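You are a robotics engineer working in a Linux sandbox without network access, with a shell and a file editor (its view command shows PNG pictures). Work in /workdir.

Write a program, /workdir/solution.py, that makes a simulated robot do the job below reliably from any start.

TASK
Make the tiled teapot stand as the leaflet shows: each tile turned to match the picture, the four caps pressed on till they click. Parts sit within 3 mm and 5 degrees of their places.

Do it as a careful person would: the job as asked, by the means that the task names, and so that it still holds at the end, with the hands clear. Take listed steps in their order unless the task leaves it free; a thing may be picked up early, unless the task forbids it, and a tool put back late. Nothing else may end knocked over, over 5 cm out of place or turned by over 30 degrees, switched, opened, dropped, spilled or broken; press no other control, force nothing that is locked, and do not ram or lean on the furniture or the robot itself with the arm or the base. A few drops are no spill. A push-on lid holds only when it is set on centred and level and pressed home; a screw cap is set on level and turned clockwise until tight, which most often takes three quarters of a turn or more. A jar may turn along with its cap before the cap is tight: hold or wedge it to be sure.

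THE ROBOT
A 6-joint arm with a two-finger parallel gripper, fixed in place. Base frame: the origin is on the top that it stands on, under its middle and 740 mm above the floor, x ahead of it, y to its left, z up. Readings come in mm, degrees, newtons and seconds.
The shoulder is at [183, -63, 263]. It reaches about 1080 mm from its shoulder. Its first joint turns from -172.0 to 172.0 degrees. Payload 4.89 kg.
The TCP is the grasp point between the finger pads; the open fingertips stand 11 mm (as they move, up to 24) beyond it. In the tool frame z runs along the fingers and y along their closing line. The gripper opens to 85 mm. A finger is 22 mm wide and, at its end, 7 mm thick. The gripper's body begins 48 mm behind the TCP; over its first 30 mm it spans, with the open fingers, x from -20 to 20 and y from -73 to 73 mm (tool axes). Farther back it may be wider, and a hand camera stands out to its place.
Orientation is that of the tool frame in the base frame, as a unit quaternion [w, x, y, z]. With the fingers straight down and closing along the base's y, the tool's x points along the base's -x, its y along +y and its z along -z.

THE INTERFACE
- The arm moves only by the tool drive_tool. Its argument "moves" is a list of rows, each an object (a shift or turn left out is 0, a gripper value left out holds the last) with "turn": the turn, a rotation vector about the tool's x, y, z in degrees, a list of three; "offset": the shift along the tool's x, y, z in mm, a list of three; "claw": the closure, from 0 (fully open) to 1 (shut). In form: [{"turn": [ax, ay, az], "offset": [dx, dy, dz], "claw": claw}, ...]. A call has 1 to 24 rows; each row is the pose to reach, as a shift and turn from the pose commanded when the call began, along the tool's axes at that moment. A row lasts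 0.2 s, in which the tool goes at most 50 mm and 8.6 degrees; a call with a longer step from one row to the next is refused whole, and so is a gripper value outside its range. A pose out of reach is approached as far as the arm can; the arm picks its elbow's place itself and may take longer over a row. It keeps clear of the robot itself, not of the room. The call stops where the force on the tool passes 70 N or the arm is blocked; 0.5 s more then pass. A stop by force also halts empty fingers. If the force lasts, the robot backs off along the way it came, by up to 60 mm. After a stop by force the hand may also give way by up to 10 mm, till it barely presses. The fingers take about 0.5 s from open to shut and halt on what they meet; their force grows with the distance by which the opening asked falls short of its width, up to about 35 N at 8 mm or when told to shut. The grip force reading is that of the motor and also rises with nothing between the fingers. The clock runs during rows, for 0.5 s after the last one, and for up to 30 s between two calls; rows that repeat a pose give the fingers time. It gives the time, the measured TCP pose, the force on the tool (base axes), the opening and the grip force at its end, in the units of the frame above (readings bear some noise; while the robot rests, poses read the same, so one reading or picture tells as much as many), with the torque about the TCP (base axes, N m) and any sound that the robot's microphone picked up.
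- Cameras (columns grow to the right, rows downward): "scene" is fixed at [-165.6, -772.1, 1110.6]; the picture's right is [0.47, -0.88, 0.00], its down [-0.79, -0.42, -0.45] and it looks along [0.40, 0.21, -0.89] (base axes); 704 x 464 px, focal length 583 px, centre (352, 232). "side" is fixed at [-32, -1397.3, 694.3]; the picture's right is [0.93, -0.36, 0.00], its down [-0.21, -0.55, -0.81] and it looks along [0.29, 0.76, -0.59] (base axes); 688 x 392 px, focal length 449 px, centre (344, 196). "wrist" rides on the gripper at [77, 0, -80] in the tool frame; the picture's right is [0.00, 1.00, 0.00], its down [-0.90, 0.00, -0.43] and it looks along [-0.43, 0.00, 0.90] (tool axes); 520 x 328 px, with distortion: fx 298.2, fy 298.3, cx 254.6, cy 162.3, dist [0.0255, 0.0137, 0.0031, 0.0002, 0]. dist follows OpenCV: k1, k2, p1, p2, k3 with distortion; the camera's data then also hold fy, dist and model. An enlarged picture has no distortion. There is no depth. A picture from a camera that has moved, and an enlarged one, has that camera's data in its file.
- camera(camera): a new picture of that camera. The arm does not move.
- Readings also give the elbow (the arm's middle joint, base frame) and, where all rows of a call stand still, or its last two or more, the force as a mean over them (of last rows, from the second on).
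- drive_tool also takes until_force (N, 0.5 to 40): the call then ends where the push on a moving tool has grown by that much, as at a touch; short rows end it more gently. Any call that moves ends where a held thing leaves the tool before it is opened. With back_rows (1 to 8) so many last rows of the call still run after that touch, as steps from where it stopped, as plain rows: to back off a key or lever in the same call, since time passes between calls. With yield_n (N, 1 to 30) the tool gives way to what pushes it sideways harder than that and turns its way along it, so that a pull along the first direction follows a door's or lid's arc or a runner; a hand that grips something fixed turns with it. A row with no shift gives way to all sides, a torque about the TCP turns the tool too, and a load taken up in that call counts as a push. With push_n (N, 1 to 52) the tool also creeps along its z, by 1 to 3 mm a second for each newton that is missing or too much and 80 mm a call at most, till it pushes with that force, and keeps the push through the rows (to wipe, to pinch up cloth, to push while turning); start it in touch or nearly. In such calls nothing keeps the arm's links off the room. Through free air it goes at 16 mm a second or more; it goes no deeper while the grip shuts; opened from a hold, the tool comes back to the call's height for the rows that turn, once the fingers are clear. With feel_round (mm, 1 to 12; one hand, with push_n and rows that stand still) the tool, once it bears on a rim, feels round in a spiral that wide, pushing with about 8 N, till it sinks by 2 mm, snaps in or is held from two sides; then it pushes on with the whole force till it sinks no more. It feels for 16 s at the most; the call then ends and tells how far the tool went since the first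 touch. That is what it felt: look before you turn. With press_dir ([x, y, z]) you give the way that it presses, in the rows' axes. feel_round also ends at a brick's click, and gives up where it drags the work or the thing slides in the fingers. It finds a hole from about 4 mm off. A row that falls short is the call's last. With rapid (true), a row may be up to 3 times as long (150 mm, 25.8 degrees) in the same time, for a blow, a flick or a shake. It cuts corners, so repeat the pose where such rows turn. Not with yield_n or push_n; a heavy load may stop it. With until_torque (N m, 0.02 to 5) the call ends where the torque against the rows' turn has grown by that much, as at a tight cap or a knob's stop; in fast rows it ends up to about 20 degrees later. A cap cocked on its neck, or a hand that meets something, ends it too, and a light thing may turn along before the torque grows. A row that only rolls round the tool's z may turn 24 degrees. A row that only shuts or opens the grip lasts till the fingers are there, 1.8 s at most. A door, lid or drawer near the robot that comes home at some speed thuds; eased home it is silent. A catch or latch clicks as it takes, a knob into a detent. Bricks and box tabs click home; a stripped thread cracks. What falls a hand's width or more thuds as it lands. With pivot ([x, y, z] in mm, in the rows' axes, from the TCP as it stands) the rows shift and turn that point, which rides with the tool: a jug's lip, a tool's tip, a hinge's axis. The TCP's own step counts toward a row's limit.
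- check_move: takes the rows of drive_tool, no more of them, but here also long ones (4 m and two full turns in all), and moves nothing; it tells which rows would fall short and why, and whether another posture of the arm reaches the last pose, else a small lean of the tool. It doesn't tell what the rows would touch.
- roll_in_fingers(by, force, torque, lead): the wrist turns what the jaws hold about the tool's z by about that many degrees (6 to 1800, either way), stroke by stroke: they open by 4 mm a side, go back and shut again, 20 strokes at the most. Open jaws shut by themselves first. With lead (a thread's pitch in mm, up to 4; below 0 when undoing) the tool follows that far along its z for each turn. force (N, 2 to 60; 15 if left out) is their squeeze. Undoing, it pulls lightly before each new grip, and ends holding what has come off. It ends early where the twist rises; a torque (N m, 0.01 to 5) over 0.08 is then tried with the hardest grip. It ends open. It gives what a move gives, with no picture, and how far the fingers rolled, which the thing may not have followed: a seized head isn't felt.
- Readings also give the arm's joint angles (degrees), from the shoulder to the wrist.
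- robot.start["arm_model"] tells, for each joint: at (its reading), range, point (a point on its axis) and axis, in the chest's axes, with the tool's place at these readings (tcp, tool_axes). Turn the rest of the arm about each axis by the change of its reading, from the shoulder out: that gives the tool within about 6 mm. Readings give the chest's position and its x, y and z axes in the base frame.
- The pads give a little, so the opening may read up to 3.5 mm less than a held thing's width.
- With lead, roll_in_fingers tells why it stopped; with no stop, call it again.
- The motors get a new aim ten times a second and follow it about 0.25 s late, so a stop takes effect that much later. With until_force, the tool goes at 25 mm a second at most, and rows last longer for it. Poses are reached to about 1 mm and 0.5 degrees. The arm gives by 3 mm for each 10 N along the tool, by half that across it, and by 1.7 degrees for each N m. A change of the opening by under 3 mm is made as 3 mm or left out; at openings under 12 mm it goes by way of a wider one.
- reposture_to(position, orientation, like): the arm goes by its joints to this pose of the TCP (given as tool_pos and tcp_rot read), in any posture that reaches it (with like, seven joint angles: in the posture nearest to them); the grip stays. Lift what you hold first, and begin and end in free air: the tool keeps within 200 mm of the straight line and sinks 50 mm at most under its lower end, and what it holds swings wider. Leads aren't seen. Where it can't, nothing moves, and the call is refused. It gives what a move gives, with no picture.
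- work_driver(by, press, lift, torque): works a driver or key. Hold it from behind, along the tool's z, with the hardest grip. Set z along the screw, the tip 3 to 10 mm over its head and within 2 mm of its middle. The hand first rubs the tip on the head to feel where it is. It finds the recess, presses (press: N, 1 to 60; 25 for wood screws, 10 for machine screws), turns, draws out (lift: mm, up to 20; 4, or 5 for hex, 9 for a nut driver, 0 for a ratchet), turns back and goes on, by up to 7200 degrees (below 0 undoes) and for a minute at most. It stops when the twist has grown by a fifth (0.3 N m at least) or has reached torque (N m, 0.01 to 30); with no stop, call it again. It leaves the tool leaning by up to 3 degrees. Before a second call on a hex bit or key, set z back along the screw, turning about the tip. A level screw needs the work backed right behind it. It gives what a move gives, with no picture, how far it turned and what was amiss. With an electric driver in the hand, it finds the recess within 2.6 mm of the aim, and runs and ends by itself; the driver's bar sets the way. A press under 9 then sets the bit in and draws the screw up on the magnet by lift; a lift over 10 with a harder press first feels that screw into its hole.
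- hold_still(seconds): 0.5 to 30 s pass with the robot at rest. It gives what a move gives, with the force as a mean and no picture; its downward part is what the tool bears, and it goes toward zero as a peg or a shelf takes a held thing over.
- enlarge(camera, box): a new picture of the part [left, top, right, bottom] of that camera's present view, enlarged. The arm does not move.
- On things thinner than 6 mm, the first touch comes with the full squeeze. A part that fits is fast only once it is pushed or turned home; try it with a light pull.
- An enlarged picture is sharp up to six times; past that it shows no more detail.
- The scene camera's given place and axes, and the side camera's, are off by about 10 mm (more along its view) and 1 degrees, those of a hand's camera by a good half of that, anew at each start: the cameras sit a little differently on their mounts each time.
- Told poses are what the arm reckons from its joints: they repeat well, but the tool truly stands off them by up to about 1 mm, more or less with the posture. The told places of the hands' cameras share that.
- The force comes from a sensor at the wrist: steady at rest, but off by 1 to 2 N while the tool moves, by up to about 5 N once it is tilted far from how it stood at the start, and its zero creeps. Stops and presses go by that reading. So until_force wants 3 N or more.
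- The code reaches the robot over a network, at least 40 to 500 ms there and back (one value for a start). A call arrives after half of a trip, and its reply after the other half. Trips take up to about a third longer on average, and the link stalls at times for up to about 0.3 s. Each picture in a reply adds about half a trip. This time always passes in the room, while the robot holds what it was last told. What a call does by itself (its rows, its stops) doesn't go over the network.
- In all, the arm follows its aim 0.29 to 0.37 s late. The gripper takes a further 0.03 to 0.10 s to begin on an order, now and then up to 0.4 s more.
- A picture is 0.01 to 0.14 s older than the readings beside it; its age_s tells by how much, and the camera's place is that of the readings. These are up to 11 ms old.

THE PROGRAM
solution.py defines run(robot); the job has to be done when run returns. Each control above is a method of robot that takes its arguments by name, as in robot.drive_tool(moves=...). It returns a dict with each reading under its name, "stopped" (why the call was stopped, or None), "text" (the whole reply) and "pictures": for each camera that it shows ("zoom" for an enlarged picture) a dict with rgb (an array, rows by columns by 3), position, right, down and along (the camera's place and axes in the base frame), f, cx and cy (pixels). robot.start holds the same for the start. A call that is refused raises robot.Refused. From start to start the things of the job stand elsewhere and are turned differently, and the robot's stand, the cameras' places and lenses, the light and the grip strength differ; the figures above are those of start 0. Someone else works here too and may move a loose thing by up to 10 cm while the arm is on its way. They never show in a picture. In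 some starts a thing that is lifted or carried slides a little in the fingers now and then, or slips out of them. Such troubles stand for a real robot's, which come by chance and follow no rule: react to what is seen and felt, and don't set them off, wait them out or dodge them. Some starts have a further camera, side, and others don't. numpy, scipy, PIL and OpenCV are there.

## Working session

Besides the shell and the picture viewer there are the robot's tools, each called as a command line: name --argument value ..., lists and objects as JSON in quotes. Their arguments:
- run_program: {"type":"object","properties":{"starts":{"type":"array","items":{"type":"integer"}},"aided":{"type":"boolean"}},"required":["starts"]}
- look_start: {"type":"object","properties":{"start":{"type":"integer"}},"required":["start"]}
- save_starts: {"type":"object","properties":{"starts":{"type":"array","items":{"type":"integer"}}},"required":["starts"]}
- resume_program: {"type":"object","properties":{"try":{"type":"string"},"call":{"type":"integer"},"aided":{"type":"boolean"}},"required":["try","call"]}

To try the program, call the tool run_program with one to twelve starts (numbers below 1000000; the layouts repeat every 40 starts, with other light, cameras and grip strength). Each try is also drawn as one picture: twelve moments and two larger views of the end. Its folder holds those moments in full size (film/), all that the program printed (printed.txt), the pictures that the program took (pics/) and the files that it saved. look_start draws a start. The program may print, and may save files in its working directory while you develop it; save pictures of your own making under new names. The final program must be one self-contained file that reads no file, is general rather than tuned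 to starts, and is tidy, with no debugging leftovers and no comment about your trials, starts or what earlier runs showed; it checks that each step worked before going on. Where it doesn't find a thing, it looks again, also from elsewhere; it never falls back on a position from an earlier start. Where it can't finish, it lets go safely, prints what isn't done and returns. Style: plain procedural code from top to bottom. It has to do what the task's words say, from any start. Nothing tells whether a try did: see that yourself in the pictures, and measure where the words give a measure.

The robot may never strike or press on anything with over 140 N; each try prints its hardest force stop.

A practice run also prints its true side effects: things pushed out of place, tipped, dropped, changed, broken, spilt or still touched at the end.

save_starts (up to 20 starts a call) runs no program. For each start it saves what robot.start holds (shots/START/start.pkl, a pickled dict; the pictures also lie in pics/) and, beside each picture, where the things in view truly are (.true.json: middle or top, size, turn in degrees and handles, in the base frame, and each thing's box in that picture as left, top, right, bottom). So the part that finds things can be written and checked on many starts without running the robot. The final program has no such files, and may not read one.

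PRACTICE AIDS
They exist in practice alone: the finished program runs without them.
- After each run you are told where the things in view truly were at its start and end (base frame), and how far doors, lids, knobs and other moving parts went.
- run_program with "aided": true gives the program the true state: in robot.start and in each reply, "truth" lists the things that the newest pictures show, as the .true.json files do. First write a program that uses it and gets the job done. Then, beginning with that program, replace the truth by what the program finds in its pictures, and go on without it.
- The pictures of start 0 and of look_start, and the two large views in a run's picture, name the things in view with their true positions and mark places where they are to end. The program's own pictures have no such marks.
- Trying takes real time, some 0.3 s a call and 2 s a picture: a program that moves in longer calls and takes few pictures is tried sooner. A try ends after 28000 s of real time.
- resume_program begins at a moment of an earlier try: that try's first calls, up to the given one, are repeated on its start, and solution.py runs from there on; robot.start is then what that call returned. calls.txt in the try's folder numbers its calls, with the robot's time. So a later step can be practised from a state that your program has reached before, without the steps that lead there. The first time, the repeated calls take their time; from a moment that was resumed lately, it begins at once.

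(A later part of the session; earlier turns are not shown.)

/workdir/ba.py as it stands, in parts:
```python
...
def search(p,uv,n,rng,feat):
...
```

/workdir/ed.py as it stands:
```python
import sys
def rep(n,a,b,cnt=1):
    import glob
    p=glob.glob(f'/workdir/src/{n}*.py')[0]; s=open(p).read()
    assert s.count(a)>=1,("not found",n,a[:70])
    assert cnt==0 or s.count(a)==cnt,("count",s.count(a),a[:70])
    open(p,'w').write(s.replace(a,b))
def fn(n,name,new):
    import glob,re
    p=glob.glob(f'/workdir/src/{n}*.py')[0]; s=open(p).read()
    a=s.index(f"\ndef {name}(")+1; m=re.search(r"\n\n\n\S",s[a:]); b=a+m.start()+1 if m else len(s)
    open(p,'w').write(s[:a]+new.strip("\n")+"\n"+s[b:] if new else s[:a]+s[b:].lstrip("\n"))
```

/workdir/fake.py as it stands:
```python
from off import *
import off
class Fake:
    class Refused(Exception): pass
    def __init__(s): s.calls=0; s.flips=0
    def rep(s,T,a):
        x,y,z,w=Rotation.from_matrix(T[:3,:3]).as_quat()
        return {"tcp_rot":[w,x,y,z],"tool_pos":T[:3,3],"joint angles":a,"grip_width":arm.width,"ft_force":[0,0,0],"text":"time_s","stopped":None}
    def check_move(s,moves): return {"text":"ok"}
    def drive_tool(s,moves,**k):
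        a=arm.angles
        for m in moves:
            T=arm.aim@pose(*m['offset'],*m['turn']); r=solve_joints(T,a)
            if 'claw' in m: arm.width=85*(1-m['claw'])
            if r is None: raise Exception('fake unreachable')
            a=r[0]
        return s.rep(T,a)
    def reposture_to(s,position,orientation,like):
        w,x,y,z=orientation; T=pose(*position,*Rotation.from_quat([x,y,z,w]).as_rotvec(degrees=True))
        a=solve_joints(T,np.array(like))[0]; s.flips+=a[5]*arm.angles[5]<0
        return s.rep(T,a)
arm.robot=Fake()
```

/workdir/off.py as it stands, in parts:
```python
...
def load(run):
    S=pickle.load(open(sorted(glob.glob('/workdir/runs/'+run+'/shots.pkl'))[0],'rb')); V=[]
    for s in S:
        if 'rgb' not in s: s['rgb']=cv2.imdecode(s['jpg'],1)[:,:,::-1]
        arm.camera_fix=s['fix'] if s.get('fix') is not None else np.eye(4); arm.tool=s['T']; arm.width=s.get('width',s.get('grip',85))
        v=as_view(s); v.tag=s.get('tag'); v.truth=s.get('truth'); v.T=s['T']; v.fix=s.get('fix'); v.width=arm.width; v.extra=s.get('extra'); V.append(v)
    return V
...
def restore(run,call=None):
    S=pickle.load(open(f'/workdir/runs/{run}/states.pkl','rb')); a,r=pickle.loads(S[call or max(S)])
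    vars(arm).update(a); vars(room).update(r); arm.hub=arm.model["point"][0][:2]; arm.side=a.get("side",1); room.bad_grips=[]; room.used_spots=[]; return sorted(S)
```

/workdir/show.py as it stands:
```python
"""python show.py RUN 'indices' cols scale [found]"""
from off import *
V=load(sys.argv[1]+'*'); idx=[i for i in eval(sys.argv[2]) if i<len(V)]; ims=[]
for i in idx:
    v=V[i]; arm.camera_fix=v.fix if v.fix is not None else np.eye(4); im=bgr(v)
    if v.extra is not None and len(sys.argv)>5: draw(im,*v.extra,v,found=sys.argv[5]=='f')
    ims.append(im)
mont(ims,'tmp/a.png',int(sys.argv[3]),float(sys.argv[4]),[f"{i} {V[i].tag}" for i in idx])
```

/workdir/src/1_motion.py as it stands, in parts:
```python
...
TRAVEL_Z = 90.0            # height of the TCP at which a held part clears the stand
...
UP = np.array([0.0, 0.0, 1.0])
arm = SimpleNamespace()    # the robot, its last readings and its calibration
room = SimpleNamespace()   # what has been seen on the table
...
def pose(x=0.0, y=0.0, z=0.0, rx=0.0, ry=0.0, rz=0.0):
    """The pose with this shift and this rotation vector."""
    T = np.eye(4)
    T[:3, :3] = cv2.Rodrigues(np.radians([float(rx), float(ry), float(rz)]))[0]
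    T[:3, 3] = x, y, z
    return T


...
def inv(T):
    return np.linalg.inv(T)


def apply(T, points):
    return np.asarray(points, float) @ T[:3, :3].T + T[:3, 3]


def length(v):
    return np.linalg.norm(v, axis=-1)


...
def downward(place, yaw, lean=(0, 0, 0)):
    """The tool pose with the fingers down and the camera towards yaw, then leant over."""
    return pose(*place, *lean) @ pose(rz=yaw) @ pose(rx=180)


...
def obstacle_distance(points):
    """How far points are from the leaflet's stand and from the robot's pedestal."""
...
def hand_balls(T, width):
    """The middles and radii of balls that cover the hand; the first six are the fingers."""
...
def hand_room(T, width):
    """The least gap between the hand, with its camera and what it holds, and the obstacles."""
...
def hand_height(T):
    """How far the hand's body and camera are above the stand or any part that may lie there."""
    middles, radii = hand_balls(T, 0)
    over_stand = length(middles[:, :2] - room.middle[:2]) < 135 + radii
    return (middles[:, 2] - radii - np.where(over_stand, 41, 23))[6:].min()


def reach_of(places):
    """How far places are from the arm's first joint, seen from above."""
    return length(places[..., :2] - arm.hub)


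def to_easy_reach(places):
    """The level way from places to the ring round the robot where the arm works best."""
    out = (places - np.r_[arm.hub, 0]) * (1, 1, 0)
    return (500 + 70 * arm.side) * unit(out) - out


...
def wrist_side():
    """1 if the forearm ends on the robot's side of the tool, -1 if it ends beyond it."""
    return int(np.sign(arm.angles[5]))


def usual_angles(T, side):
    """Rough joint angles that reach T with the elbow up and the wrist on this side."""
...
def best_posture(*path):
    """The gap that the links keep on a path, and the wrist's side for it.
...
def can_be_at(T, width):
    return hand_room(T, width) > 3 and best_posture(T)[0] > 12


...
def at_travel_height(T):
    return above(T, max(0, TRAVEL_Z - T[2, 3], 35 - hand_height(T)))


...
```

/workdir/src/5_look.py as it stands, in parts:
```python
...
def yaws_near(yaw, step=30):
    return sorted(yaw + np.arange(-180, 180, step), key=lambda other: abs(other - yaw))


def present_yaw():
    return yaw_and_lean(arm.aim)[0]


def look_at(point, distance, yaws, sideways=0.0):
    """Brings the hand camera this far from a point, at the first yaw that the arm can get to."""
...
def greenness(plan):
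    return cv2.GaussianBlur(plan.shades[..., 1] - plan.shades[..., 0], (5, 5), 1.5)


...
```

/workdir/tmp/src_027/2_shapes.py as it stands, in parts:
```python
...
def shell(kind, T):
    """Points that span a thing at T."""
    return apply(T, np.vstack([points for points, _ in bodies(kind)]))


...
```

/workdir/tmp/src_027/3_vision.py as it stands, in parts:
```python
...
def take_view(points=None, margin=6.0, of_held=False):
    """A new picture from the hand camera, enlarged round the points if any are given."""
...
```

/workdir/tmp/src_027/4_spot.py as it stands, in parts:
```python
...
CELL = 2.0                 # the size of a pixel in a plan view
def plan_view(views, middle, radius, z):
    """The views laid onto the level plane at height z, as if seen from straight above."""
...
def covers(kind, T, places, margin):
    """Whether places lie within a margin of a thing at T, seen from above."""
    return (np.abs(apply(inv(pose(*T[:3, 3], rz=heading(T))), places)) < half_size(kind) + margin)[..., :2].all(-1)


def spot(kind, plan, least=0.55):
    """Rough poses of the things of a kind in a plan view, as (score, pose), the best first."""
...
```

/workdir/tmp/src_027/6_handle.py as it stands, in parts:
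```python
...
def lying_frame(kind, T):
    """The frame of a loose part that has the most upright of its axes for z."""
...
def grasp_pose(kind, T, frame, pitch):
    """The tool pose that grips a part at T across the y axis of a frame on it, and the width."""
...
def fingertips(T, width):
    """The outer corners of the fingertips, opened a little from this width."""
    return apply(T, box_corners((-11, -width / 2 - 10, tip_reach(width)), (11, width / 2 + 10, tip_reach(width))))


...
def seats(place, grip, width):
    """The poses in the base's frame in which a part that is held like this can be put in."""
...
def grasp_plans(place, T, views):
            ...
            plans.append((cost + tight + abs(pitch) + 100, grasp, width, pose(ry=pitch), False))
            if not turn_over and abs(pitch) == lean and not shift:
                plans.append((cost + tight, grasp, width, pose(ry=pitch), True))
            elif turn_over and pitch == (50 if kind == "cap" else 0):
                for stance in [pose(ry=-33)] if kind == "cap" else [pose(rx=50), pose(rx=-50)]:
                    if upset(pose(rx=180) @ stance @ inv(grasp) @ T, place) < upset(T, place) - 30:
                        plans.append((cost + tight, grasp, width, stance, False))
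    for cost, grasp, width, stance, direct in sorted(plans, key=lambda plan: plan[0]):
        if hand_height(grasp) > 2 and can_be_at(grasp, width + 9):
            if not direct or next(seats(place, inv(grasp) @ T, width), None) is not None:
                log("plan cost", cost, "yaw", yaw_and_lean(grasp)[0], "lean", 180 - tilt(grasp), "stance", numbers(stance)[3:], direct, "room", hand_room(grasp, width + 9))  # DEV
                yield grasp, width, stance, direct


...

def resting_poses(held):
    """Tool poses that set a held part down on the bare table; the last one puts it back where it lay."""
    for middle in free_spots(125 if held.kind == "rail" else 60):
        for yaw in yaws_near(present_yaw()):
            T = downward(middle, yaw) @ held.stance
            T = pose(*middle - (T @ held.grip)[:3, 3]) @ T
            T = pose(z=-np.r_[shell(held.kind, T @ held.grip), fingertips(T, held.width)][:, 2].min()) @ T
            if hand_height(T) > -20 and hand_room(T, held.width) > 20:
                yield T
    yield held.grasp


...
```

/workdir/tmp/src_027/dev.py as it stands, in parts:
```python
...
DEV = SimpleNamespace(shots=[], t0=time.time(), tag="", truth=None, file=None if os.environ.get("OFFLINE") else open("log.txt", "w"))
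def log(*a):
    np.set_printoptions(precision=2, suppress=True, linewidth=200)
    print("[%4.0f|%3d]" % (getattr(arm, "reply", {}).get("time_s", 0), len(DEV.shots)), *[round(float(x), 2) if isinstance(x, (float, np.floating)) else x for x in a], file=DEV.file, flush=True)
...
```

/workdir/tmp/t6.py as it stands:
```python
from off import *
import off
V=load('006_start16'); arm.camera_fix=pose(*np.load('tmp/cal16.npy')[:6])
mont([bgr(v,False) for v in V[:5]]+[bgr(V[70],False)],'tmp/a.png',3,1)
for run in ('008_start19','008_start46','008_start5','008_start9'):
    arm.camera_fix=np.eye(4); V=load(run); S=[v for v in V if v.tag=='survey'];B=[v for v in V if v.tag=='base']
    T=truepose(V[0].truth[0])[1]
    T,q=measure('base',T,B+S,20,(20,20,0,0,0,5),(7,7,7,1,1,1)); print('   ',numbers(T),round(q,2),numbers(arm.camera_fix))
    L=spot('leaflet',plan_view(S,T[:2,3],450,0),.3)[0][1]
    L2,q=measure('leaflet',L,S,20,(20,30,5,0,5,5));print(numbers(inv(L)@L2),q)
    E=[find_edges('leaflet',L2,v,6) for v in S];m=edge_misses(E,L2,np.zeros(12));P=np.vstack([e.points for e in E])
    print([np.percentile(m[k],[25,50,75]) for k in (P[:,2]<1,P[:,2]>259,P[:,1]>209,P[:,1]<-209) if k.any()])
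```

```bash
cd /workdir && python - <<'E'
from ed import *
fn(5,'free_spots','''def table_greenness():
    """How green the survey's pictures show the table round the base."""
    places = room.plan.places
    rim = covers("base", room.base, places, 30) & ~covers("base", room.base, places, 10)
    return np.nanmedian(greenness(room.plan)[rim])


def free_spots():
    """Spots in easy reach where the survey showed bare table, the best first, with the taken places round each."""
    places = room.plan.places
    bare = (greenness(room.plan) > table_greenness() - 0.09) & ~covers("base", room.base, places, 20)
    space = CELL * cv2.distanceTransform(np.pad(np.uint8(bare), 1), cv2.DIST_L2, 5)[1:-1, 1:-1]
    headroom = obstacle_distance(places + 60 * UP)
    awkward = length(to_easy_reach(places)) + length(places - room.middle) / 3
    merit = np.minimum(space, 160) + 0.5 * np.minimum(headroom, 280) - 0.3 * awkward
    merit -= 20 * sum(length(places - used) < 80 for used in room.used_spots)
    merit[(space < 55) | (apply(inv(room.leaflet), places)[..., 0] > -60)] = -np.inf
    merit[(reach_of(places) < 320) | (reach_of(places) > (850 if wrist_side() > 0 else 580))] = -np.inf
    while merit.max() > -np.inf:
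        middle = places[np.unravel_index(merit.argmax(), merit.shape)]
        merit[length(places - middle) < 60] = -np.inf
        if any(best_posture(downward(middle + TRAVEL_Z * UP, yaw))[0] > 25 for yaw in (0, 180)):
            yield middle, places[~bare & (length(places - middle) < 200)]


def taken_now(middle, radius):
    """Looks anew at the table round a spot. Returns the places there that are not bare."""
    DEV.tag = "free"  # DEV
    aims = apply(pose(*middle, rz=present_yaw()), [(0.4 * radius, 60, 0), (-0.4 * radius, -60, 0)])
    views = [take_view() for aim in aims if look_at(aim, 190, yaws_near(present_yaw()))]
    if not views:
        return middle[None]
    plan = plan_view(views, middle, radius, 0)
    green = greenness(plan)
    log("free spot", middle, table_greenness(), np.nanmin(green), np.nanmedian(green))  # DEV
    return plan.places[green < max(np.nanmedian(green), table_greenness() - 0.05) - 0.12]
''')
fn(6,'resting_poses','''def resting_pose(held, middle, yaw):
    """The tool pose with this yaw that sets a held part down at a spot."""
    T = downward(middle, yaw) @ held.stance
    T = pose(*middle - (T @ held.grip)[:3, 3]) @ T
    return pose(z=-np.r_[shell(held.kind, T @ held.grip), fingertips(T, held.width)][:, 2].min()) @ T


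def has_room(held, T, taken):
    """Whether the hand at T and the part that it holds keep clear of what lies at these places."""
    middles, radii = hand_balls(T, held.width)
    return (hand_height(T) > -20 and hand_room(T, held.width) > 20
            and not covers(held.kind, lying_frame(held.kind, T @ held.grip), taken, 36).any()
            and (length(taken[:, None] + 12 * UP - middles) > radii + 20).all())


def resting_poses(held):
    """Tool poses that set a held part down on the bare table; the last one puts it back where it lay."""
    for middle, taken in free_spots():
        poses = [resting_pose(held, middle, yaw) for yaw in yaws_near(present_yaw(), 15)]
        poses = [T for T in poses if has_room(held, T, taken)]
        if poses:
            taken = taken_now(middle, 125 if held.kind == "rail" else 60)
            yield from (T for T in poses if has_room(held, T, taken))
    yield held.grasp
''')
rep(6,'''            if not direct or next(seats(place, inv(grasp) @ T, width), None) is not None:
''','''            if not direct or (best_posture(grasp)[1] == arm.side and list(seats(place, inv(grasp) @ T, width))):
''')
E
grep -n "best_posture(grasp)" src/6_handle.py; cat t6.py
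```

```text
117:            if not direct or (best_posture(grasp)[1] == arm.side and list(seats(place, inv(grasp) @ T, width))):
from fake import *
import sys
from multiprocessing import Pool
off.log=lambda *a:None
off.clutter=lambda *a:0; off.edge_map=lambda *a:None
RUN={'A':('026_start6',206),'B':('025_start3',263),'C':('026_start7',244)}
def one(case):
    fam,kind,x,y,h,roll=case
    restore(*RUN[fam]); arm.robot=Fake(); arm.width=85.; arm.held=None; arm.reply={}; arm.side=1
    T=downward(room.middle+330*UP+to_easy_reach(room.middle)/3,150); arm.aim=arm.tool=T; arm.angles=solve_joints(T,usual_angles(T,1))[0]
    place=[p for p in room.places if p.kind==kind][0]
    P=pose(x,y,16,rz=h)@pose(rx=roll); t=time.time()
    try:
        if not look_at(P[:3,3],210,yaws_near(present_yaw()),-40): return 'L  '
        for grasp,width,stance,direct in grasp_plans(place,P,[]):
            arm.width=width+9
            if travel(above(grasp,45),None,[grasp]): break
        else: return 'X  '
        r=min(hand_room(Q,arm.width) for Q in line(arm.aim,above(grasp,18),5)+line(above(grasp,18),grasp,5))
        move(grasp); arm.width=width; arm.held=SimpleNamespace(kind=kind,width=width,grip=inv(grasp)@P,stance=stance)
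        A=above(grasp,40); r=min(r,*[hand_room(Q,width) for Q in line(grasp,A,5)]); move(A)
        B=at_travel_height(A); r=min(r,*[hand_room(Q,width) for Q in line(A,B,5)])
        if not look_at(apply(room.base,(-250,0,0)),190,yaws_near(present_yaw())): return 'R  '
        return '%2d%s'%(180.5-tilt(grasp),'!' if r<2 else ' ')
    except Exception as e:
        import traceback; return 'E%s'%[f.name+str(f.lineno) for f in traceback.extract_tb(e.__traceback__)][:3]
if __name__=='__main__':
  with Pool(2) as P:
    for fam,kind,xs,ys,h,roll in [('A','border tile',range(120,260,25),range(-74,-270,-25),-92,0),('A','border tile',range(120,260,25),range(-74,-270,-25),-47,0),
        ('B','rail',range(100,240,25),range(-185,-290,-25),90,0),('C','corner tile',range(90,240,25),range(60,200,25),47,0)]:
        print(fam,kind,h,list(xs))
        for y in ys: print('%5d'%y,*P.map(one,[(fam,kind,x,y,h,roll) for x in xs]),flush=True)
```

```bash
cd /workdir && python - <<'E'
from ed import *
rep(5,'(850 if wrist_side() > 0 else 580)','(850 if arm.side > 0 else 570)')
rep(6,'''        if hand_height(grasp) > 2 and can_be_at(grasp, width + 9):
            if not direct or (best_posture(grasp)[1] == arm.side and list(seats(place, inv(grasp) @ T, width))):
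''','''        if hand_height(grasp) > 2 and can_be_at(grasp, width + 9):
            seat = next(seats(place, inv(grasp) @ T, width), None)
            if not direct or (seat is not None and best_posture(grasp)[1] == arm.side):
''')
E
cat > t8.py <<'E'
from fake import *
import sys
off.taken_now=lambda m,r: np.zeros((0,3))
ims=[]
for run in ['027_start12','027_start7','027_start6','027_start14','027_start18','027_start19','025_start3','026_start4','026_start5']:
    calls=restore(run); restore(run,calls[0]); room.plan=pickle.load(open(f'runs/{run}/plan.pkl','rb')); arm.robot=Fake(); arm.reply={}
    im=room.plan.rgb[:,:,::-1].clip(0,255).astype(np.uint8).copy()
    px=lambda p: ((p[...,:2]-room.plan.places[0,0,:2])/CELL).round().astype(np.int32)
    for kind,roll,stance,side,col in (('rail',90,pose(rx=-50),1,(255,0,255)),('rail',0,pose(),-1,(0,0,255)),('cap',0,pose(ry=-33),1,(255,0,0)),('corner tile',0,pose(),1,(0,255,255))):
        arm.side=side; arm.held=None
        P=pose(*room.middle[:2],16,rz=-94)@pose(rx=roll); g,w=grasp_pose(kind,P,lying_frame(kind,P),0)
        arm.aim=arm.tool=pose(z=100)@g; arm.angles=usual_angles(arm.aim,1); arm.width=w
        arm.held=SimpleNamespace(kind=kind,width=w,grasp=g,stance=stance,grip=inv(g)@P)
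        t=time.time(); T=next(T for T in resting_poses(arm.held) if best_posture(at_travel_height(T),T)[0]>8 or T is g)
        print(run,kind,roll,side,T is g,(T@arm.held.grip)[:2,3],round(time.time()-t,1))
        cv2.polylines(im,[cv2.convexHull(px(shell(kind,T@arm.held.grip)))],True,col,2)
    ims.append(im[::-1])
cv2.imwrite('tmp/a.png',cv2.resize(np.vstack([np.hstack(ims[k:k+3]) for k in (0,3,6)]),None,fx=.75,fy=.75,interpolation=cv2.INTER_AREA))
E
python t8.py
```

```text
027_start12 rail 90 1 False [  24.67 -815.24] 0.4
027_start12 rail 0 -1 False [ 128.67 -483.24] 0.3
027_start12 cap 0 1 False [ 106.67 -603.24] 0.3
027_start12 corner tile 0 1 False [ 106.67 -603.24] 0.3
027_start7 rail 90 1 False [ 408.7  -450.67] 0.2
027_start7 rail 0 -1 False [ 318.7  -342.67] 0.2
027_start7 cap 0 1 False [ 408.7  -450.67] 0.3
027_start7 corner tile 0 1 False [ 408.7  -450.67] 0.3
027_start6 rail 90 1 False [408.8  -69.52] 0.5
027_start6 rail 0 -1 False [408.8  -69.52] 0.3
027_start6 cap 0 1 False [ -11.2  -685.52] 0.4
027_start6 corner tile 0 1 False [ -11.2  -685.52] 0.4
027_start14 rail 90 1 False [  50.89 -632.38] 0.2
027_start14 rail 0 -1 False [432.89 -64.38] 0.3
027_start14 cap 0 1 False [  50.89 -632.38] 0.2
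027_start14 corner tile 0 1 False [  50.89 -632.38] 0.2
027_start18 rail 90 1 False [  66.15 -629.89] 0.2
027_start18 rail 0 -1 False [ 128.15 -553.89] 0.3
027_start18 cap 0 1 False [  66.15 -629.89] 0.2
027_start18 corner tile 0 1 False [  66.15 -629.89] 0.2
027_start19 rail 90 1 False [ 112.11 -539.84] 0.2
027_start19 rail 0 -1 False [ 126.11 -551.84] 0.4
027_start19 cap 0 1 False [ 112.11 -539.84] 0.3
027_start19 corner tile 0 1 False [ 112.11 -539.84] 0.3
025_start3 rail 90 1 False [ 574.83 -446.49] 0.2
025_start3 rail 0 -1 False [506.83 -76.49] 0.2
025_start3 cap 0 1 False [ 574.83 -446.49] 0.2
025_start3 corner tile 0 1 False [ 574.83 -446.49] 0.2
026_start4 rail 90 1 False [   7.03 -669.11] 0.5
026_start4 rail 0 -1 False [ 129.03 -539.11] 0.3
026_start4 cap 0 1 False [ 115.03 -531.11] 0.3
026_start4 corner tile 0 1 False [ 115.03 -531.11] 0.3
026_start5 rail 90 1 False [ 92.35 495.97] 0.3
026_start5 rail 0 -1 False [ 66.35 463.97] 0.2
026_start5 cap 0 1 False [ 92.35 495.97] 0.3
026_start5 corner tile 0 1 False [ 92.35 495.97] 0.3
```

View /workdir/tmp/a.png

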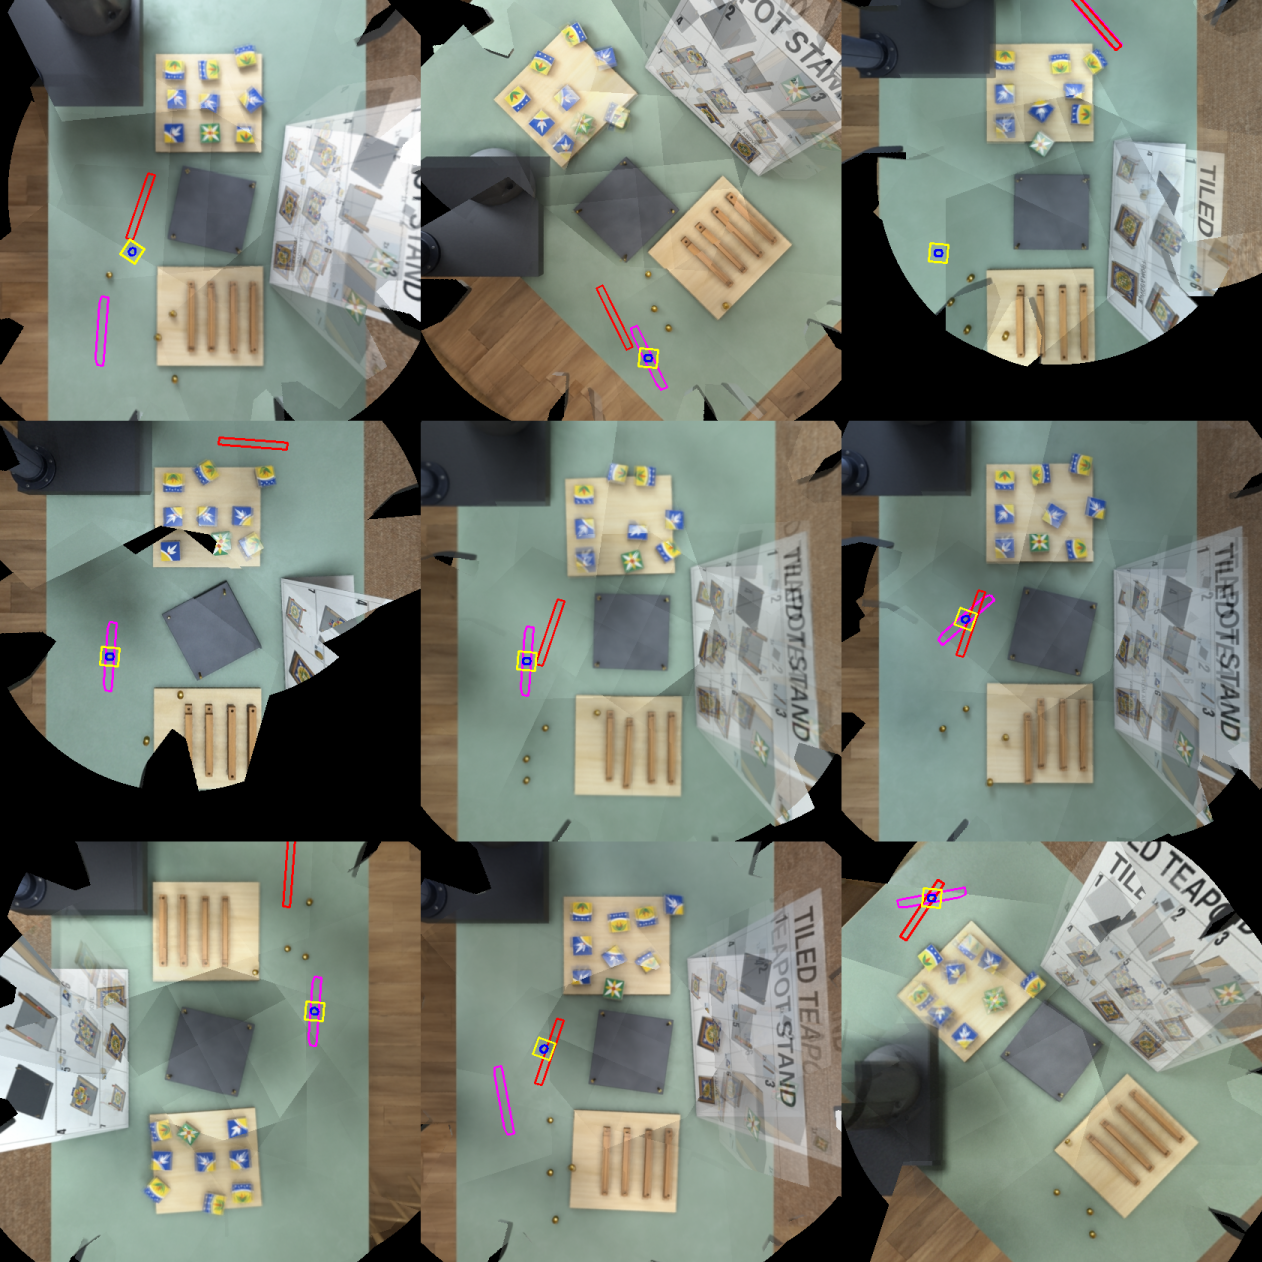

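```bash
cd /workdir && python - <<'E'
from ed import *
rep(5,'''    space = CELL * cv2.distanceTransform(np.pad(np.uint8(bare), 1), cv2.DIST_L2, 5)[1:-1, 1:-1]
''','''    bare[[0, -1]] = bare[:, [0, -1]] = False
    space = CELL * cv2.distanceTransform(np.uint8(bare), cv2.DIST_L2, 5)
''')
E
python t8.py | grep -e "rail 0" -e True; ./lg 027_start6 370 470 | sed 's/| truth.*//'; echo; ./lg 027_start6 985 1100 | sed 's/| truth.*//'
```

```text
027_start12 rail 0 -1 False [ 128.67 -483.24] 0.3
027_start7 rail 0 -1 False [ 318.7  -342.67] 0.3
027_start6 rail 90 1 True [ 290.8  -571.52] 0.6
027_start6 rail 0 -1 False [408.8  -71.52] 0.4
027_start14 rail 0 -1 False [432.89 -66.38] 0.4
027_start18 rail 0 -1 False [ 128.15 -553.89] 0.3
027_start19 rail 0 -1 False [ 126.11 -551.84] 0.3
025_start3 rail 0 -1 False [ 490.83 -136.49] 0.3
026_start4 rail 0 -1 False [ 129.03 -539.11] 0.3
026_start5 rail 0 -1 False [ 66.35 463.97] 0.2
[ 371| 63] gripped 48.0 of 47.44 force [-1.1 -1.1 -0.8] [-0.5 0.15 -0.94 -0.2 0.13 0.14]
[ 382| 65] free spot [ 108.8 -569.52 0. ] 0.18 0.17 0.18
[ 389| 65] set down -0.46 [ 109.26 -569.88 6.19] 0.36
[ 395| 66] examine border tile [ 109.26 -569.88 8. ] 1.5 [(0.8, 3)]
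[ 398| 68] -> [ 109.9 -569.94 5.74] yaw -92.24 tilt 0.33 q 1.0 
[ 398| 68] plan cost 181.88 yaw 87.76 lean 0.0 stance [0. 0. 0.] True room 268.32
[ 404| 69] pregrasp [-0.07 -0.43 0.54 -0.12 -0.13 0.09] 1.0
[ 409| 69] gripped 48.0 of 47.44 force [ 0.1 -0.1 0.5] [-0.2 1.14 -0.32 -0.08 -0.08 -0.3 ]
[ 414| 70] base check [ 0.32 -0.04 -0. ] 0.98
[ 414| 70] TROUBLE the arm cannot bring the border tile to its place like this
[ 422| 72] free spot [ 88.8 -577.52 0. ] 0.18 0.17 0.19
[ 428| 72] set down -0.17 [ 90.03 -577.85 6.38] 0.22
[ 431| 72] ===== border tile [ 0. 48.] call 271
[ 433| 73] examine border tile [ 90.03 -577.85 8. ] 1.5 [(0.89, 3)]
[ 436| 75] -> [ 89.71 -577.8 6.56] yaw -90.78 tilt 0.3 q 1.0 
[ 436| 75] plan cost 177.65 yaw 89.22 lean 0.0 stance [0. 0. 0.] True room 276.14
[ 441| 76] pregrasp [-0.1 0.2 0.1 -0. 0.04 0.04] 1.0
[ 446| 76] gripped 48.0 of 47.44 force [ 0.4 -0.4 0.1] [-0.19 0.99 -0.06 0.08 0.08 -0.13]
[ 451| 77] base check [ 0.39 -0.16 0.04] 0.94
[ 459| 78] held [-0.07 0.32 -0.27] [0.37 0.06 0.05] at [ 0.53 0.06 16.8 ] q 1.0 w 48.0 
[ 464| 78] lined up 2 [ 1.15 -0.1 1.2 -0.05]
[ 467| 78] lowered [-0.36 -1.18 0.3 -0.07 -0.02 -0.06] F [-0.2 -0.2 0.5] [-0.01, -0.06, 0.02]

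[ 993|166] bore 0.05 0.07 0.92
[ 993|166] bore 0.03 0.02 0.91
[ 993|166] bore 0.12 0.08 0.91
[ 993|166] -> [ 78.26 -747.69 6. ] yaw 0.0 tilt 0.0 q 0.85 
[ 993|166] plan cost 203.04 yaw -135.0 lean 0.0 stance [0. 0. 0.] True room 314.18
[ 998|167] pregrasp [-0.01 -0.09 0.04 0.06 0.12 -0. ] 0.87
[1003|167] gripped 15.6 of 15.9 force [0.4 0.1 0.4] [-0.24 -0.27 0.46 0.09 -0.21 -0.13]
[1006|168] held [ 0.01 -0.07 0. ] [-0.02 0.04 -0.07] at [ 0.3 0.04 19.59] q 1.0 w 15.6 
[1010|169] base check [ 0.17 0.54 -0.02] 0.99
[1013|170] held [ 0.01 -0.02 0. ] [-1.42 -0.03 -0.06] at [-1.13 0.01 19.53] q 0.53 w 15.6 
[1015|170] lined up 0 [-0.02 -0.3 -0. -0.32]
[1017|170] lowered [ 0.31 -0.64 6.18 0.22 0.08 -0.05] F [-0.8 -0.2 0.9] [0.03, -0.15, 0.03]
[1024|170] TROUBLE the cap is not felt on its pin
[1024|170] ===== cap [82. 82.] call 710
[1027|171] examine cap [ 372.65 -491.59 34. ] 3.0 [(0.59, 11), (0.54, 44), (0.33, 17), (0.31, 84), (0.3, 102)]
[1042|174] bore 0.04 0.02 0.64
[1042|174] -> [ 375.38 -487.33 24.12] yaw 89.87 tilt 77.23 q 0.38 
[1053|175] examine cap [ 372.65 -491.59 34. ] 3.0 [(0.66, 42), (0.6, 10), (0.56, 98), (0.53, 164), (0.52, 184)]
[1064|178] bore 0.01 0.02 0.44
[1064|178] -> [ 375.98 -488.12 21.7 ] yaw 1.27 tilt 91.15 q 0.4 
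[1075|179] examine cap [ 372.65 -491.59 34. ] 3.0 [(0.68, 60), (0.54, 8), (0.54, 104), (0.51, 157), (0.5, 173)]
[1090|182] bore 0.01 0.01 0.37
[1090|182] bore 0.04 0.03 0.33
[1090|182] -> [ 376.13 -489. 22.87] yaw 89.47 tilt 96.13 q 0.4 
[1099|183] examine cap [ 25.87 -810.79 9. ] 0.99 [(0.99, 0)]
```

```bash
cd /workdir && ./lg 027_start6 1099 1500 | sed 's/| truth.*//' | grep -v bore | cut -c1-140; python show.py 027_start6 '[166,167,169,170,171,172]' 3 1 f
```

```text
[1099|183] examine cap [ 25.87 -810.79 9. ] 0.99 [(0.99, 0)]
[1110|186] -> [ 25.39 -810.06 6. ] yaw 0.0 tilt 0.0 q 0.85 
[1110|186] plan cost 202.91 yaw -165.0 lean 0.0 stance [0. 0. 0.] True room 384.57
[1115|187] pregrasp [ 0.24 -0.02 -0.03 0.01 0.04 0. ] 0.87
[1120|187] gripped 16.0 of 15.9 force [0.1 0.4 0.4] [ 0.03 -0.02 0.06 0.13 -0.1 -0.06]
[1124|188] held [-0.02 -0.06 0. ] [ 0.01 0.04 -0.06] at [ 0.01 0.04 20.07] q 0.97 w 16.0 
[1127|189] base check [ 0.55 -0.03 -0.08] 0.89
[1130|190] held [-0.02 -0.05 0. ] [ 0.05 0.01 -0.06] at [ 0.06 0.05 20.01] q 0.97 w 16.0 
[1132|190] lined up 0 [-0.45 -0.25 -0.4 -0.26]
[1134|190] lowered [-0.1 -0.12 7.69 -0.3 0.01 -0.13] F [ 0.7 0. -0.1] [-0.01, -0.05, 0.01]
[1152|190] !! the tool went since the first touch: [-0.2, 0.1, 0.0]
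[1152|190] felt round [ 0.2 -0.14 1.99 -0.33 -0.21 -0.59] F [ 4.7 -0.2 6.5] [0.02, -0.08, 0.0]
[1161|190] cap top 42.38 [ 0.4 -0.1 0.6]
[1163|190] !! heard: snap
[1163|190] pressed 30 41.18 [-3.6 8.8 29.9]
[1165|190] ===== cap [-82. 82.] call 778
[1170|191] examine cap [ 69.87 -882.79 9. ] 0.99 [(0.99, 2)]
[1185|194] -> [ 69.07 -883.04 6. ] yaw 0.0 tilt 0.0 q 0.83 
[1185|194] plan cost 204.3 yaw 60.0 lean 0.0 stance [0. 0. 0.] True room 312.51
[1192|195] pregrasp [ 0.13 0.34 0. 0.05 -0. -0.06] 0.94
[1197|195] gripped 16.0 of 15.9 force [-0.1 -0.3 -0.1] [ 0.65 -0.26 -0.04 0. -0. -0.26]
[1200|196] held [ 0.01 -0.07 -0. ] [-0.05 -0. -0.07] at [-0.71 -0. 20.13] q 1.0 w 16.0 
[1204|197] base check [ 0.6 -0.03 0.02] 1.0
[1210|198] held [-0.01 -0.09 -0. ] [ 0.04 0.11 -0.05] at [-0.67 0.1 20.08] q 1.0 w 16.0 
[1212|198] lined up 0 [ 0.13 -0.16 0.11 -0.17]
[1214|198] lowered [-0.05 0.42 7.62 -0.07 0.19 -0.04] F [ 0. 0. -0.5] [0.01, -0.05, -0.01]
[1231|198] !! the tool went since the first touch: [-0.1, 0.2, 0.1]
[1231|198] felt round [-0.15 0.03 1.61 0.21 -0.3 0.43] F [ 1.6 -0.8 6.8] [0.02, -0.05, 0.01]
[1240|198] cap top 42.28 [0.1 0.1 1.2]
[1242|198] !! heard: snap
[1242|198] pressed 30 41.08 [-0.8 8.7 29.9]
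[1244|198] ===== cap [-82. -82.] call 816
[1249|199] examine cap [ 371.95 -666.59 9. ] 0.38 [(0.55, 110), (0.51, 65), (0.51, 22), (0.5, 159), (0.47, 151)]
[1260|202] -> [ 373.58 -659. 23.65] yaw -90.52 tilt 104.84 q 0.39 
[1268|203] examine cap [ 201.87 -664.79 9. ] 0.35 [(0.58, 18), (0.52, 114), (0.51, 116), (0.49, 65), (0.35, 143)]
[1283|206] -> [ 204.57 -658.3 21.35] yaw 87.46 tilt 90.38 q 0.38 
[1353|219] examine cap [ 169.88 -894.36 9. ] 0.93 [(0.99, 6)]
[1364|222] -> [ 173.75 -890.66 15. ] yaw 0.0 tilt 0.0 q 0.86 
[1364|222] plan cost 203.2 yaw 45.0 lean 0.0 stance [0. 0. 0.] True room 208.17
[1371|223] pregrasp [-0.11 -0.03 0.23 0.04 -0.03 -0.02] 0.94
[1375|223] gripped 16.0 of 15.9 force [-0.5 -0.3 -0.7] [ 0.11 0.12 -0.44 0.04 -0.11 0.08]
[1378|224] held [ 0.02 -0.06 -0. ] [ 0.35 -0. -0.06] at [ 0.29 -0. 20.3 ] q 1.0 w 16.0 
[1382|225] base check [ 0.75 -0.06 0.11] 1.0
[1386|226] held [ 0. -0.07 0. ] [ 0.09 0.02 -0.05] at [ 0.38 0.02 20.25] q 1.0 w 16.0 
[1388|226] lined up 0 [ 0.05 -0.29 0.04 -0.29]
[1390|226] lowered [ 0.44 -0.19 2.25 -0.09 0.19 0.03] F [-0.1 0.4 0.3] [-0.04, -0.09, 0.03]
[1397|226] cap top 42.48 [0. 0.2 0.2]
[1399|226] !! heard: snap
[1399|226] pressed 30 40.98 [-0.8 10.4 29.7]
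[1401|226] ===== cap [ 82. -82.] call 911
[1405|227] examine cap [ 366.49 -530.1 9. ] 0.67 [(0.69, 25), (0.59, 146), (0.54, 63), (0.53, 139), (0.52, 114)]
[1415|230] -> [ 357.84 -531.92 35.15] yaw 51.43 tilt 87.21 q 0.85 
[1423|231] examine cap [ 357.84 -531.92 35.15] 2.0 [(0.68, 14), (0.54, 69), (0.5, 125), (0.5, 127), (0.44, 106)]
[1438|234] -> [ 357.93 -531.84 35.28] yaw 48.69 tilt 87.61 q 0.86 
[1438|234] plan cost 237.26 yaw -128.36 lean 50.0 stance [ 0. -33. 0.] False room 19.0
[1452|235] pregrasp [-0.19 0.04 0.38 0.04 -0.03 -0. ] 0.88
[1456|235] gripped 15.6 of 15.9 force [-4. -1.2 -2. ] [-0.02 0.05 -0.05 -0.25 -0.03 -0.03]
[1459|236] held [ 0.04 -0.1 -0.03] [ 0.53 -0. -0.44] at [-3.35 -0. 22.63] q 0.75 w 15.6 
[1466|238] free spot [ 64.8 -617.52 0. ] 0.18 0.16 0.18
[1472|238] set down 0.15 [ 64.72 -617.05 9.24] 4.52
[1479|239] examine cap [ 64.72 -617.05 8. ] 1.5 [(0.99, 0)]
[1494|242] -> [ 64.68 -616.41 6. ] yaw 0.0 tilt 0.0 q 0.84 
[1494|242] plan cost 203.91 yaw 15.0 lean 0.0 stance [0. 0. 0.] True room 289.79
```

View /workdir/tmp/a.png

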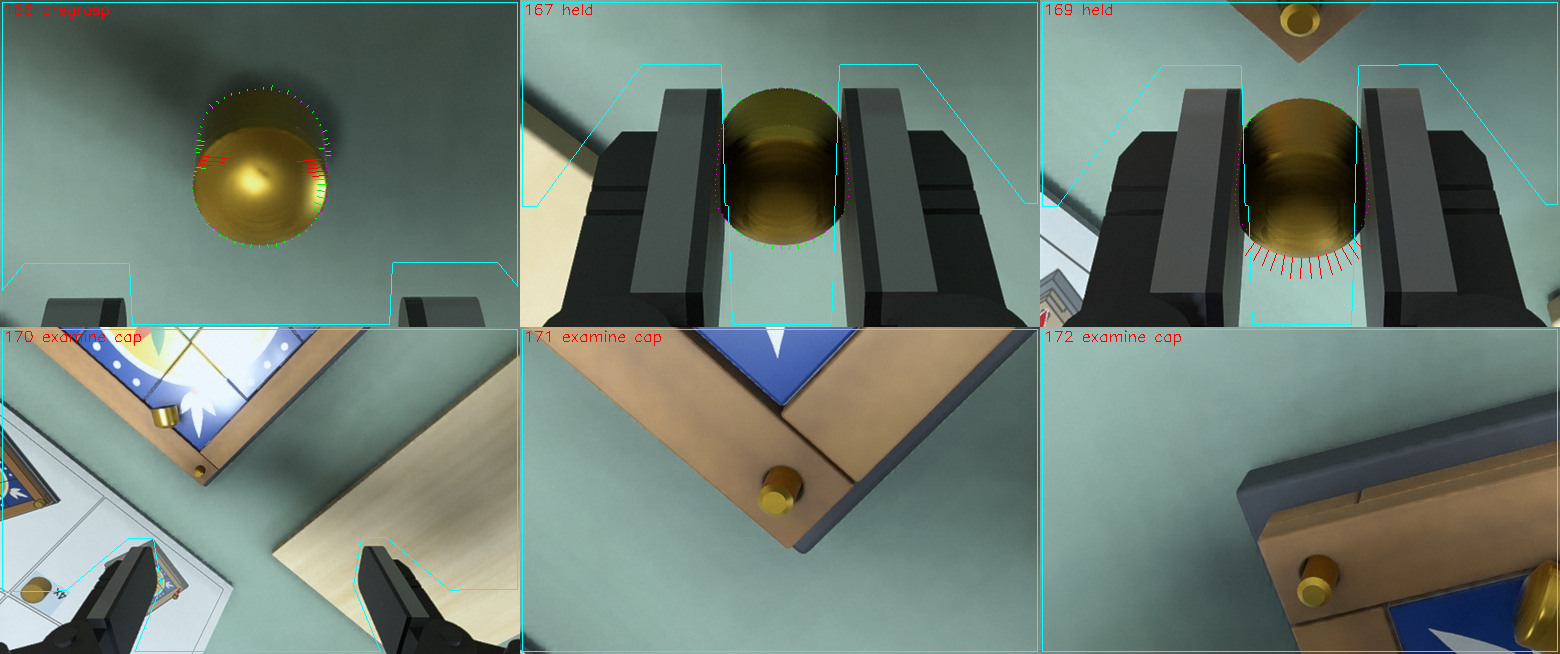

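```bash
cd /workdir && cat > t9.py <<'E'
import glob,re
import numpy as np
for f in sorted(glob.glob('runs/02[4-7]_*/log.txt')):
    kind=None; out=[]
    for l in open(f):
        m=re.search(r'===== (\w+)',l)
        if m:
            if kind=='cap' and out: print(f[5:16],' '.join(out))
            kind=m.group(1); out=[]
        if kind!='cap': continue
        n=lambda s:[float(x) for x in re.findall(r'-?\d+\.?\d*',s)]
        b=l[10:]
        if b.startswith(' held'): v=n(b); out.append('H(%.1f,%.1f q%.2f)'%(v[3],v[4],v[9]))
        if b.startswith(' lowered'): v=n(b); out.append('L%.1f'%v[2])
        if b.startswith(' felt'): v=n(b); out.append('F%.1f'%v[2])
        if b.startswith(' cap top'): v=n(b); out.append('T%.1f'%(v[0]-40))
        if 'TROUBLE' in b: out.append('!'+b[9:30])
        if 'set down' in b: out.append('sd')
E
python t9.py
```

```text
025_start3/ H(-0.0,0.1 q1.00) H(0.0,-0.0 q1.00) L1.8 T2.6
025_start3/ H(0.0,0.1 q1.00) H(0.0,-0.0 q1.00) L1.5 T2.4
025_start3/ H(0.2,0.1 q1.00) H(0.1,0.0 q1.00) L7.9 F0.6 T2.4
025_start3/ H(-0.2,0.1 q1.00) H(0.1,0.0 q1.00) L1.6 T2.4
025_start48 H(-0.1,0.1 q0.97) H(0.1,-0.0 q1.00) L1.8 T2.1
025_start48 H(0.3,0.1 q1.00) H(0.1,0.0 q1.00) L2.1 T2.4
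025_start48 H(0.2,0.1 q1.00) H(0.1,-0.0 q1.00) L2.2 T2.4
025_start48 H(0.1,0.1 q0.61) !the arm stopped on it
025_start48 H(0.2,0.1 q1.00) H(0.3,0.0 q1.00) L2.4
025_start51 H(-0.1,0.2 q1.00) H(0.1,-0.0 q1.00) L2.2 T2.6
025_start51 H(-0.3,0.2 q1.00) H(0.1,-0.0 q1.00) L1.9 T2.5
025_start51 H(0.2,0.2 q1.00) H(0.1,-0.1 q1.00) L-0.2
025_start51 H(0.3,0.2 q0.79) sd H(0.9,0.2 q0.93) sd H(0.2,0.2 q1.00) H(0.1,-0.0 q1.00) L2.2
026_start10 !the cap is no longer 
026_start10 H(-0.1,-0.2 q1.00) H(0.1,0.0 q1.00) L1.1 T2.3
026_start10 H(-0.1,-0.2 q1.00) H(-0.8,-0.0 q0.66) L6.7 T2.3
026_start10 H(0.1,-0.2 q1.00) H(0.1,0.0 q1.00) L7.2 F1.6 T2.3
026_start10 H(0.0,-0.1 q1.00) H(0.0,-0.0 q0.97) L1.7 T2.4
026_start13 H(-0.0,-0.1 q1.00) H(0.1,0.0 q0.97) L1.8 T2.1
026_start13 H(-0.1,-0.0 q1.00) H(0.1,-0.1 q1.00) L2.1 T2.0
026_start13 H(0.1,-0.1 q1.00) H(0.1,0.0 q1.00) L2.0 T2.1
026_start13 H(0.3,-0.1 q0.92) sd H(0.3,-0.1 q1.00) sd H(0.0,-0.0 q1.00) sd H(0.7,-0.1 q1.00) sd H(-0.0,-0.1 q1.00) sd H(0.3,-0.1 q1.00) sd !no cap could be turne
026_start13 H(-0.3,-0.1 q0.97) sd H(0.1,-0.1 q1.00) sd H(-0.4,-0.1 q0.97) sd H(0.2,-0.1 q1.00) sd H(-0.2,-0.1 q1.00) sd H(0.8,-0.1 q1.00) sd !no cap could be turne
026_start13 H(0.8,-0.1 q1.00) sd H(-0.3,-0.1 q1.00) sd H(0.4,-0.1 q1.00) sd H(-0.3,-0.1 q1.00) sd H(0.2,-0.1 q1.00) sd H(0.2,-0.0 q1.00) sd !no cap could be turne
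026_start13 H(-0.0,-0.1 q1.00) sd H(0.1,-0.1 q1.00) sd H(-0.2,-0.1 q1.00) sd H(0.6,-0.1 q1.00) sd H(-0.1,-0.1 q1.00) sd H(0.6,-0.1 q1.00) sd !no cap could be turne
026_start13 H(0.4,-0.1 q1.00) sd H(-0.1,-0.1 q1.00) sd H(0.4,-0.1 q1.00) sd H(-0.3,-0.1 q1.00) sd H(0.5,-0.1 q1.00) sd H(0.1,-0.1 q1.00) sd !no cap could be turne
026_start13 H(-0.2,-0.1 q1.00) sd H(0.3,-0.1 q1.00) sd H(-0.1,-0.1 q1.00) sd H(0.1,-0.1 q1.00) sd H(-0.0,-0.1 q1.00) sd H(0.8,-0.1 q1.00) sd !no cap could be turne
026_start13 H(0.4,-0.1 q1.00) sd H(-0.2,-0.1 q1.00) sd H(0.5,-0.1 q1.00) sd H(-0.1,-0.1 q1.00) sd H(0.4,-0.1 q1.00) sd H(-0.1,-0.1 q1.00) sd !no cap could be turne
026_start4/ H(-0.0,0.0 q1.00) H(0.1,0.0 q1.00) L1.6 T2.2
026_start4/ H(-0.3,-0.0 q1.00) sd H(-0.2,0.0 q1.00) H(0.1,0.0 q1.00) L1.8 T2.2
026_start4/ H(-0.0,0.0 q1.00) H(0.1,-0.1 q1.00) L1.9 T2.2
026_start4/ H(0.3,0.0 q1.00) H(0.1,-0.0 q1.00) L1.8 T2.0
026_start5/ H(0.3,0.1 q1.00) H(0.7,0.0 q1.00) L8.6 F1.5
026_start5/ H(0.3,0.1 q1.00) H(0.1,0.1 q1.00) L8.4 F1.9 T2.3
026_start5/ H(-0.3,0.1 q1.00) H(0.1,-0.0 q1.00) L7.6 F-0.2
026_start5/ H(-0.1,0.1 q0.97) H(0.0,0.0 q1.00) L7.3 F1.7 T2.3
027_start1/ H(0.2,-0.0 q1.00) H(0.1,-0.0 q1.00) L7.1 F1.9 T2.2
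027_start1/ H(-0.2,-0.1 q1.00) H(0.1,0.0 q1.00) L2.1 T2.1
027_start1/ H(0.3,-0.1 q1.00) H(0.1,0.0 q1.00) L2.3 T2.3
027_start1/ H(0.3,-0.1 q1.00) H(0.1,0.0 q1.00) L7.7 F2.0 T2.1
027_start12 H(-0.0,0.1 q0.97) H(0.1,0.0 q1.00) L7.9 F1.6 T2.9
027_start12 H(0.1,0.2 q1.00) sd H(-0.4,0.2 q1.00) H(0.1,-0.1 q1.00) L1.4 T2.8
027_start12 H(0.1,0.2 q1.00) H(0.1,0.0 q1.00) L2.2 T3.0
027_start12 H(0.6,0.1 q0.88) H(0.0,0.1 q1.00) L2.1 T3.0
027_start13 H(0.2,-0.1 q1.00) H(0.1,0.0 q1.00) L1.8 T2.0
027_start13 H(0.0,0.1 q1.00) H(0.1,-0.1 q1.00) L2.2 T2.0
027_start13 H(0.2,-0.1 q0.94) sd H(0.1,0.0 q1.00) H(0.1,-0.0 q1.00) L1.9 T2.1
027_start13 H(0.3,-0.1 q1.00) H(0.1,0.1 q1.00) L1.6 T2.0
027_start14 H(-0.4,0.1 q0.94) sd H(0.2,0.1 q1.00) H(0.1,-0.0 q1.00) L2.1 T2.5
027_start14 H(0.2,0.1 q1.00) H(-0.0,-0.0 q1.00) L7.7 F1.4 T2.4
027_start14 H(0.4,0.1 q1.00) sd H(-0.2,0.1 q1.00) H(0.1,0.0 q1.00) L7.4 F1.2 T2.4
027_start14 H(-0.1,0.1 q1.00) H(0.1,-0.0 q1.00) L8.4 F1.2 T2.6
027_start18 H(0.2,0.2 q1.00) H(0.1,0.0 q1.00) L7.0 F1.5 T2.1
027_start18 H(0.1,0.1 q1.00) H(0.1,0.0 q1.00) L1.8 T1.9
027_start18 H(0.0,0.1 q1.00) sd H(0.4,0.2 q1.00) H(0.1,-0.1 q1.00) L7.2 F1.8 T1.9
027_start18 H(0.2,0.2 q1.00) H(0.1,-0.0 q1.00) L7.1 F1.6 T2.0
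027_start19 H(0.1,0.1 q1.00) H(0.0,-0.0 q0.97) L1.8 T2.4
027_start19 H(0.2,0.1 q1.00) H(0.1,-0.0 q1.00) L2.0 T2.4
027_start19 H(0.0,0.0 q1.00) H(0.1,0.1 q1.00) L1.6 T2.3
027_start19 H(0.1,0.1 q0.89) sd H(0.0,0.1 q1.00) H(0.1,0.0 q1.00) L2.0 T2.6
027_start6/ H(-0.0,0.0 q1.00) H(-1.4,-0.0 q0.53) L6.2 !the cap is not felt o
027_start6/ H(0.0,0.0 q0.97) H(0.1,0.0 q0.97) L7.7 F2.0 T2.4
027_start6/ H(-0.1,-0.0 q1.00) H(0.0,0.1 q1.00) L7.6 F1.6 T2.3
027_start6/ H(0.3,-0.0 q1.00) H(0.1,0.0 q1.00) L2.2 T2.5
027_start6/ H(0.5,-0.0 q0.75) sd H(0.5,0.0 q1.00) H(0.0,-0.0 q1.00) L2.0 T2.3
027_start7/ H(0.2,-0.2 q0.97) H(0.0,-0.0 q1.00) L1.7 T2.4
027_start7/ H(-0.2,-0.2 q0.94) sd H(0.6,-0.2 q1.00) H(0.0,-0.0 q0.97) L1.7 T2.5
027_start7/ H(0.3,-0.2 q1.00) H(0.1,-0.0 q1.00) L7.8 F-1.6 T2.2
027_start7/ H(0.2,-0.2 q1.00) H(0.0,-0.0 q1.00) L1.7 T2.3
```

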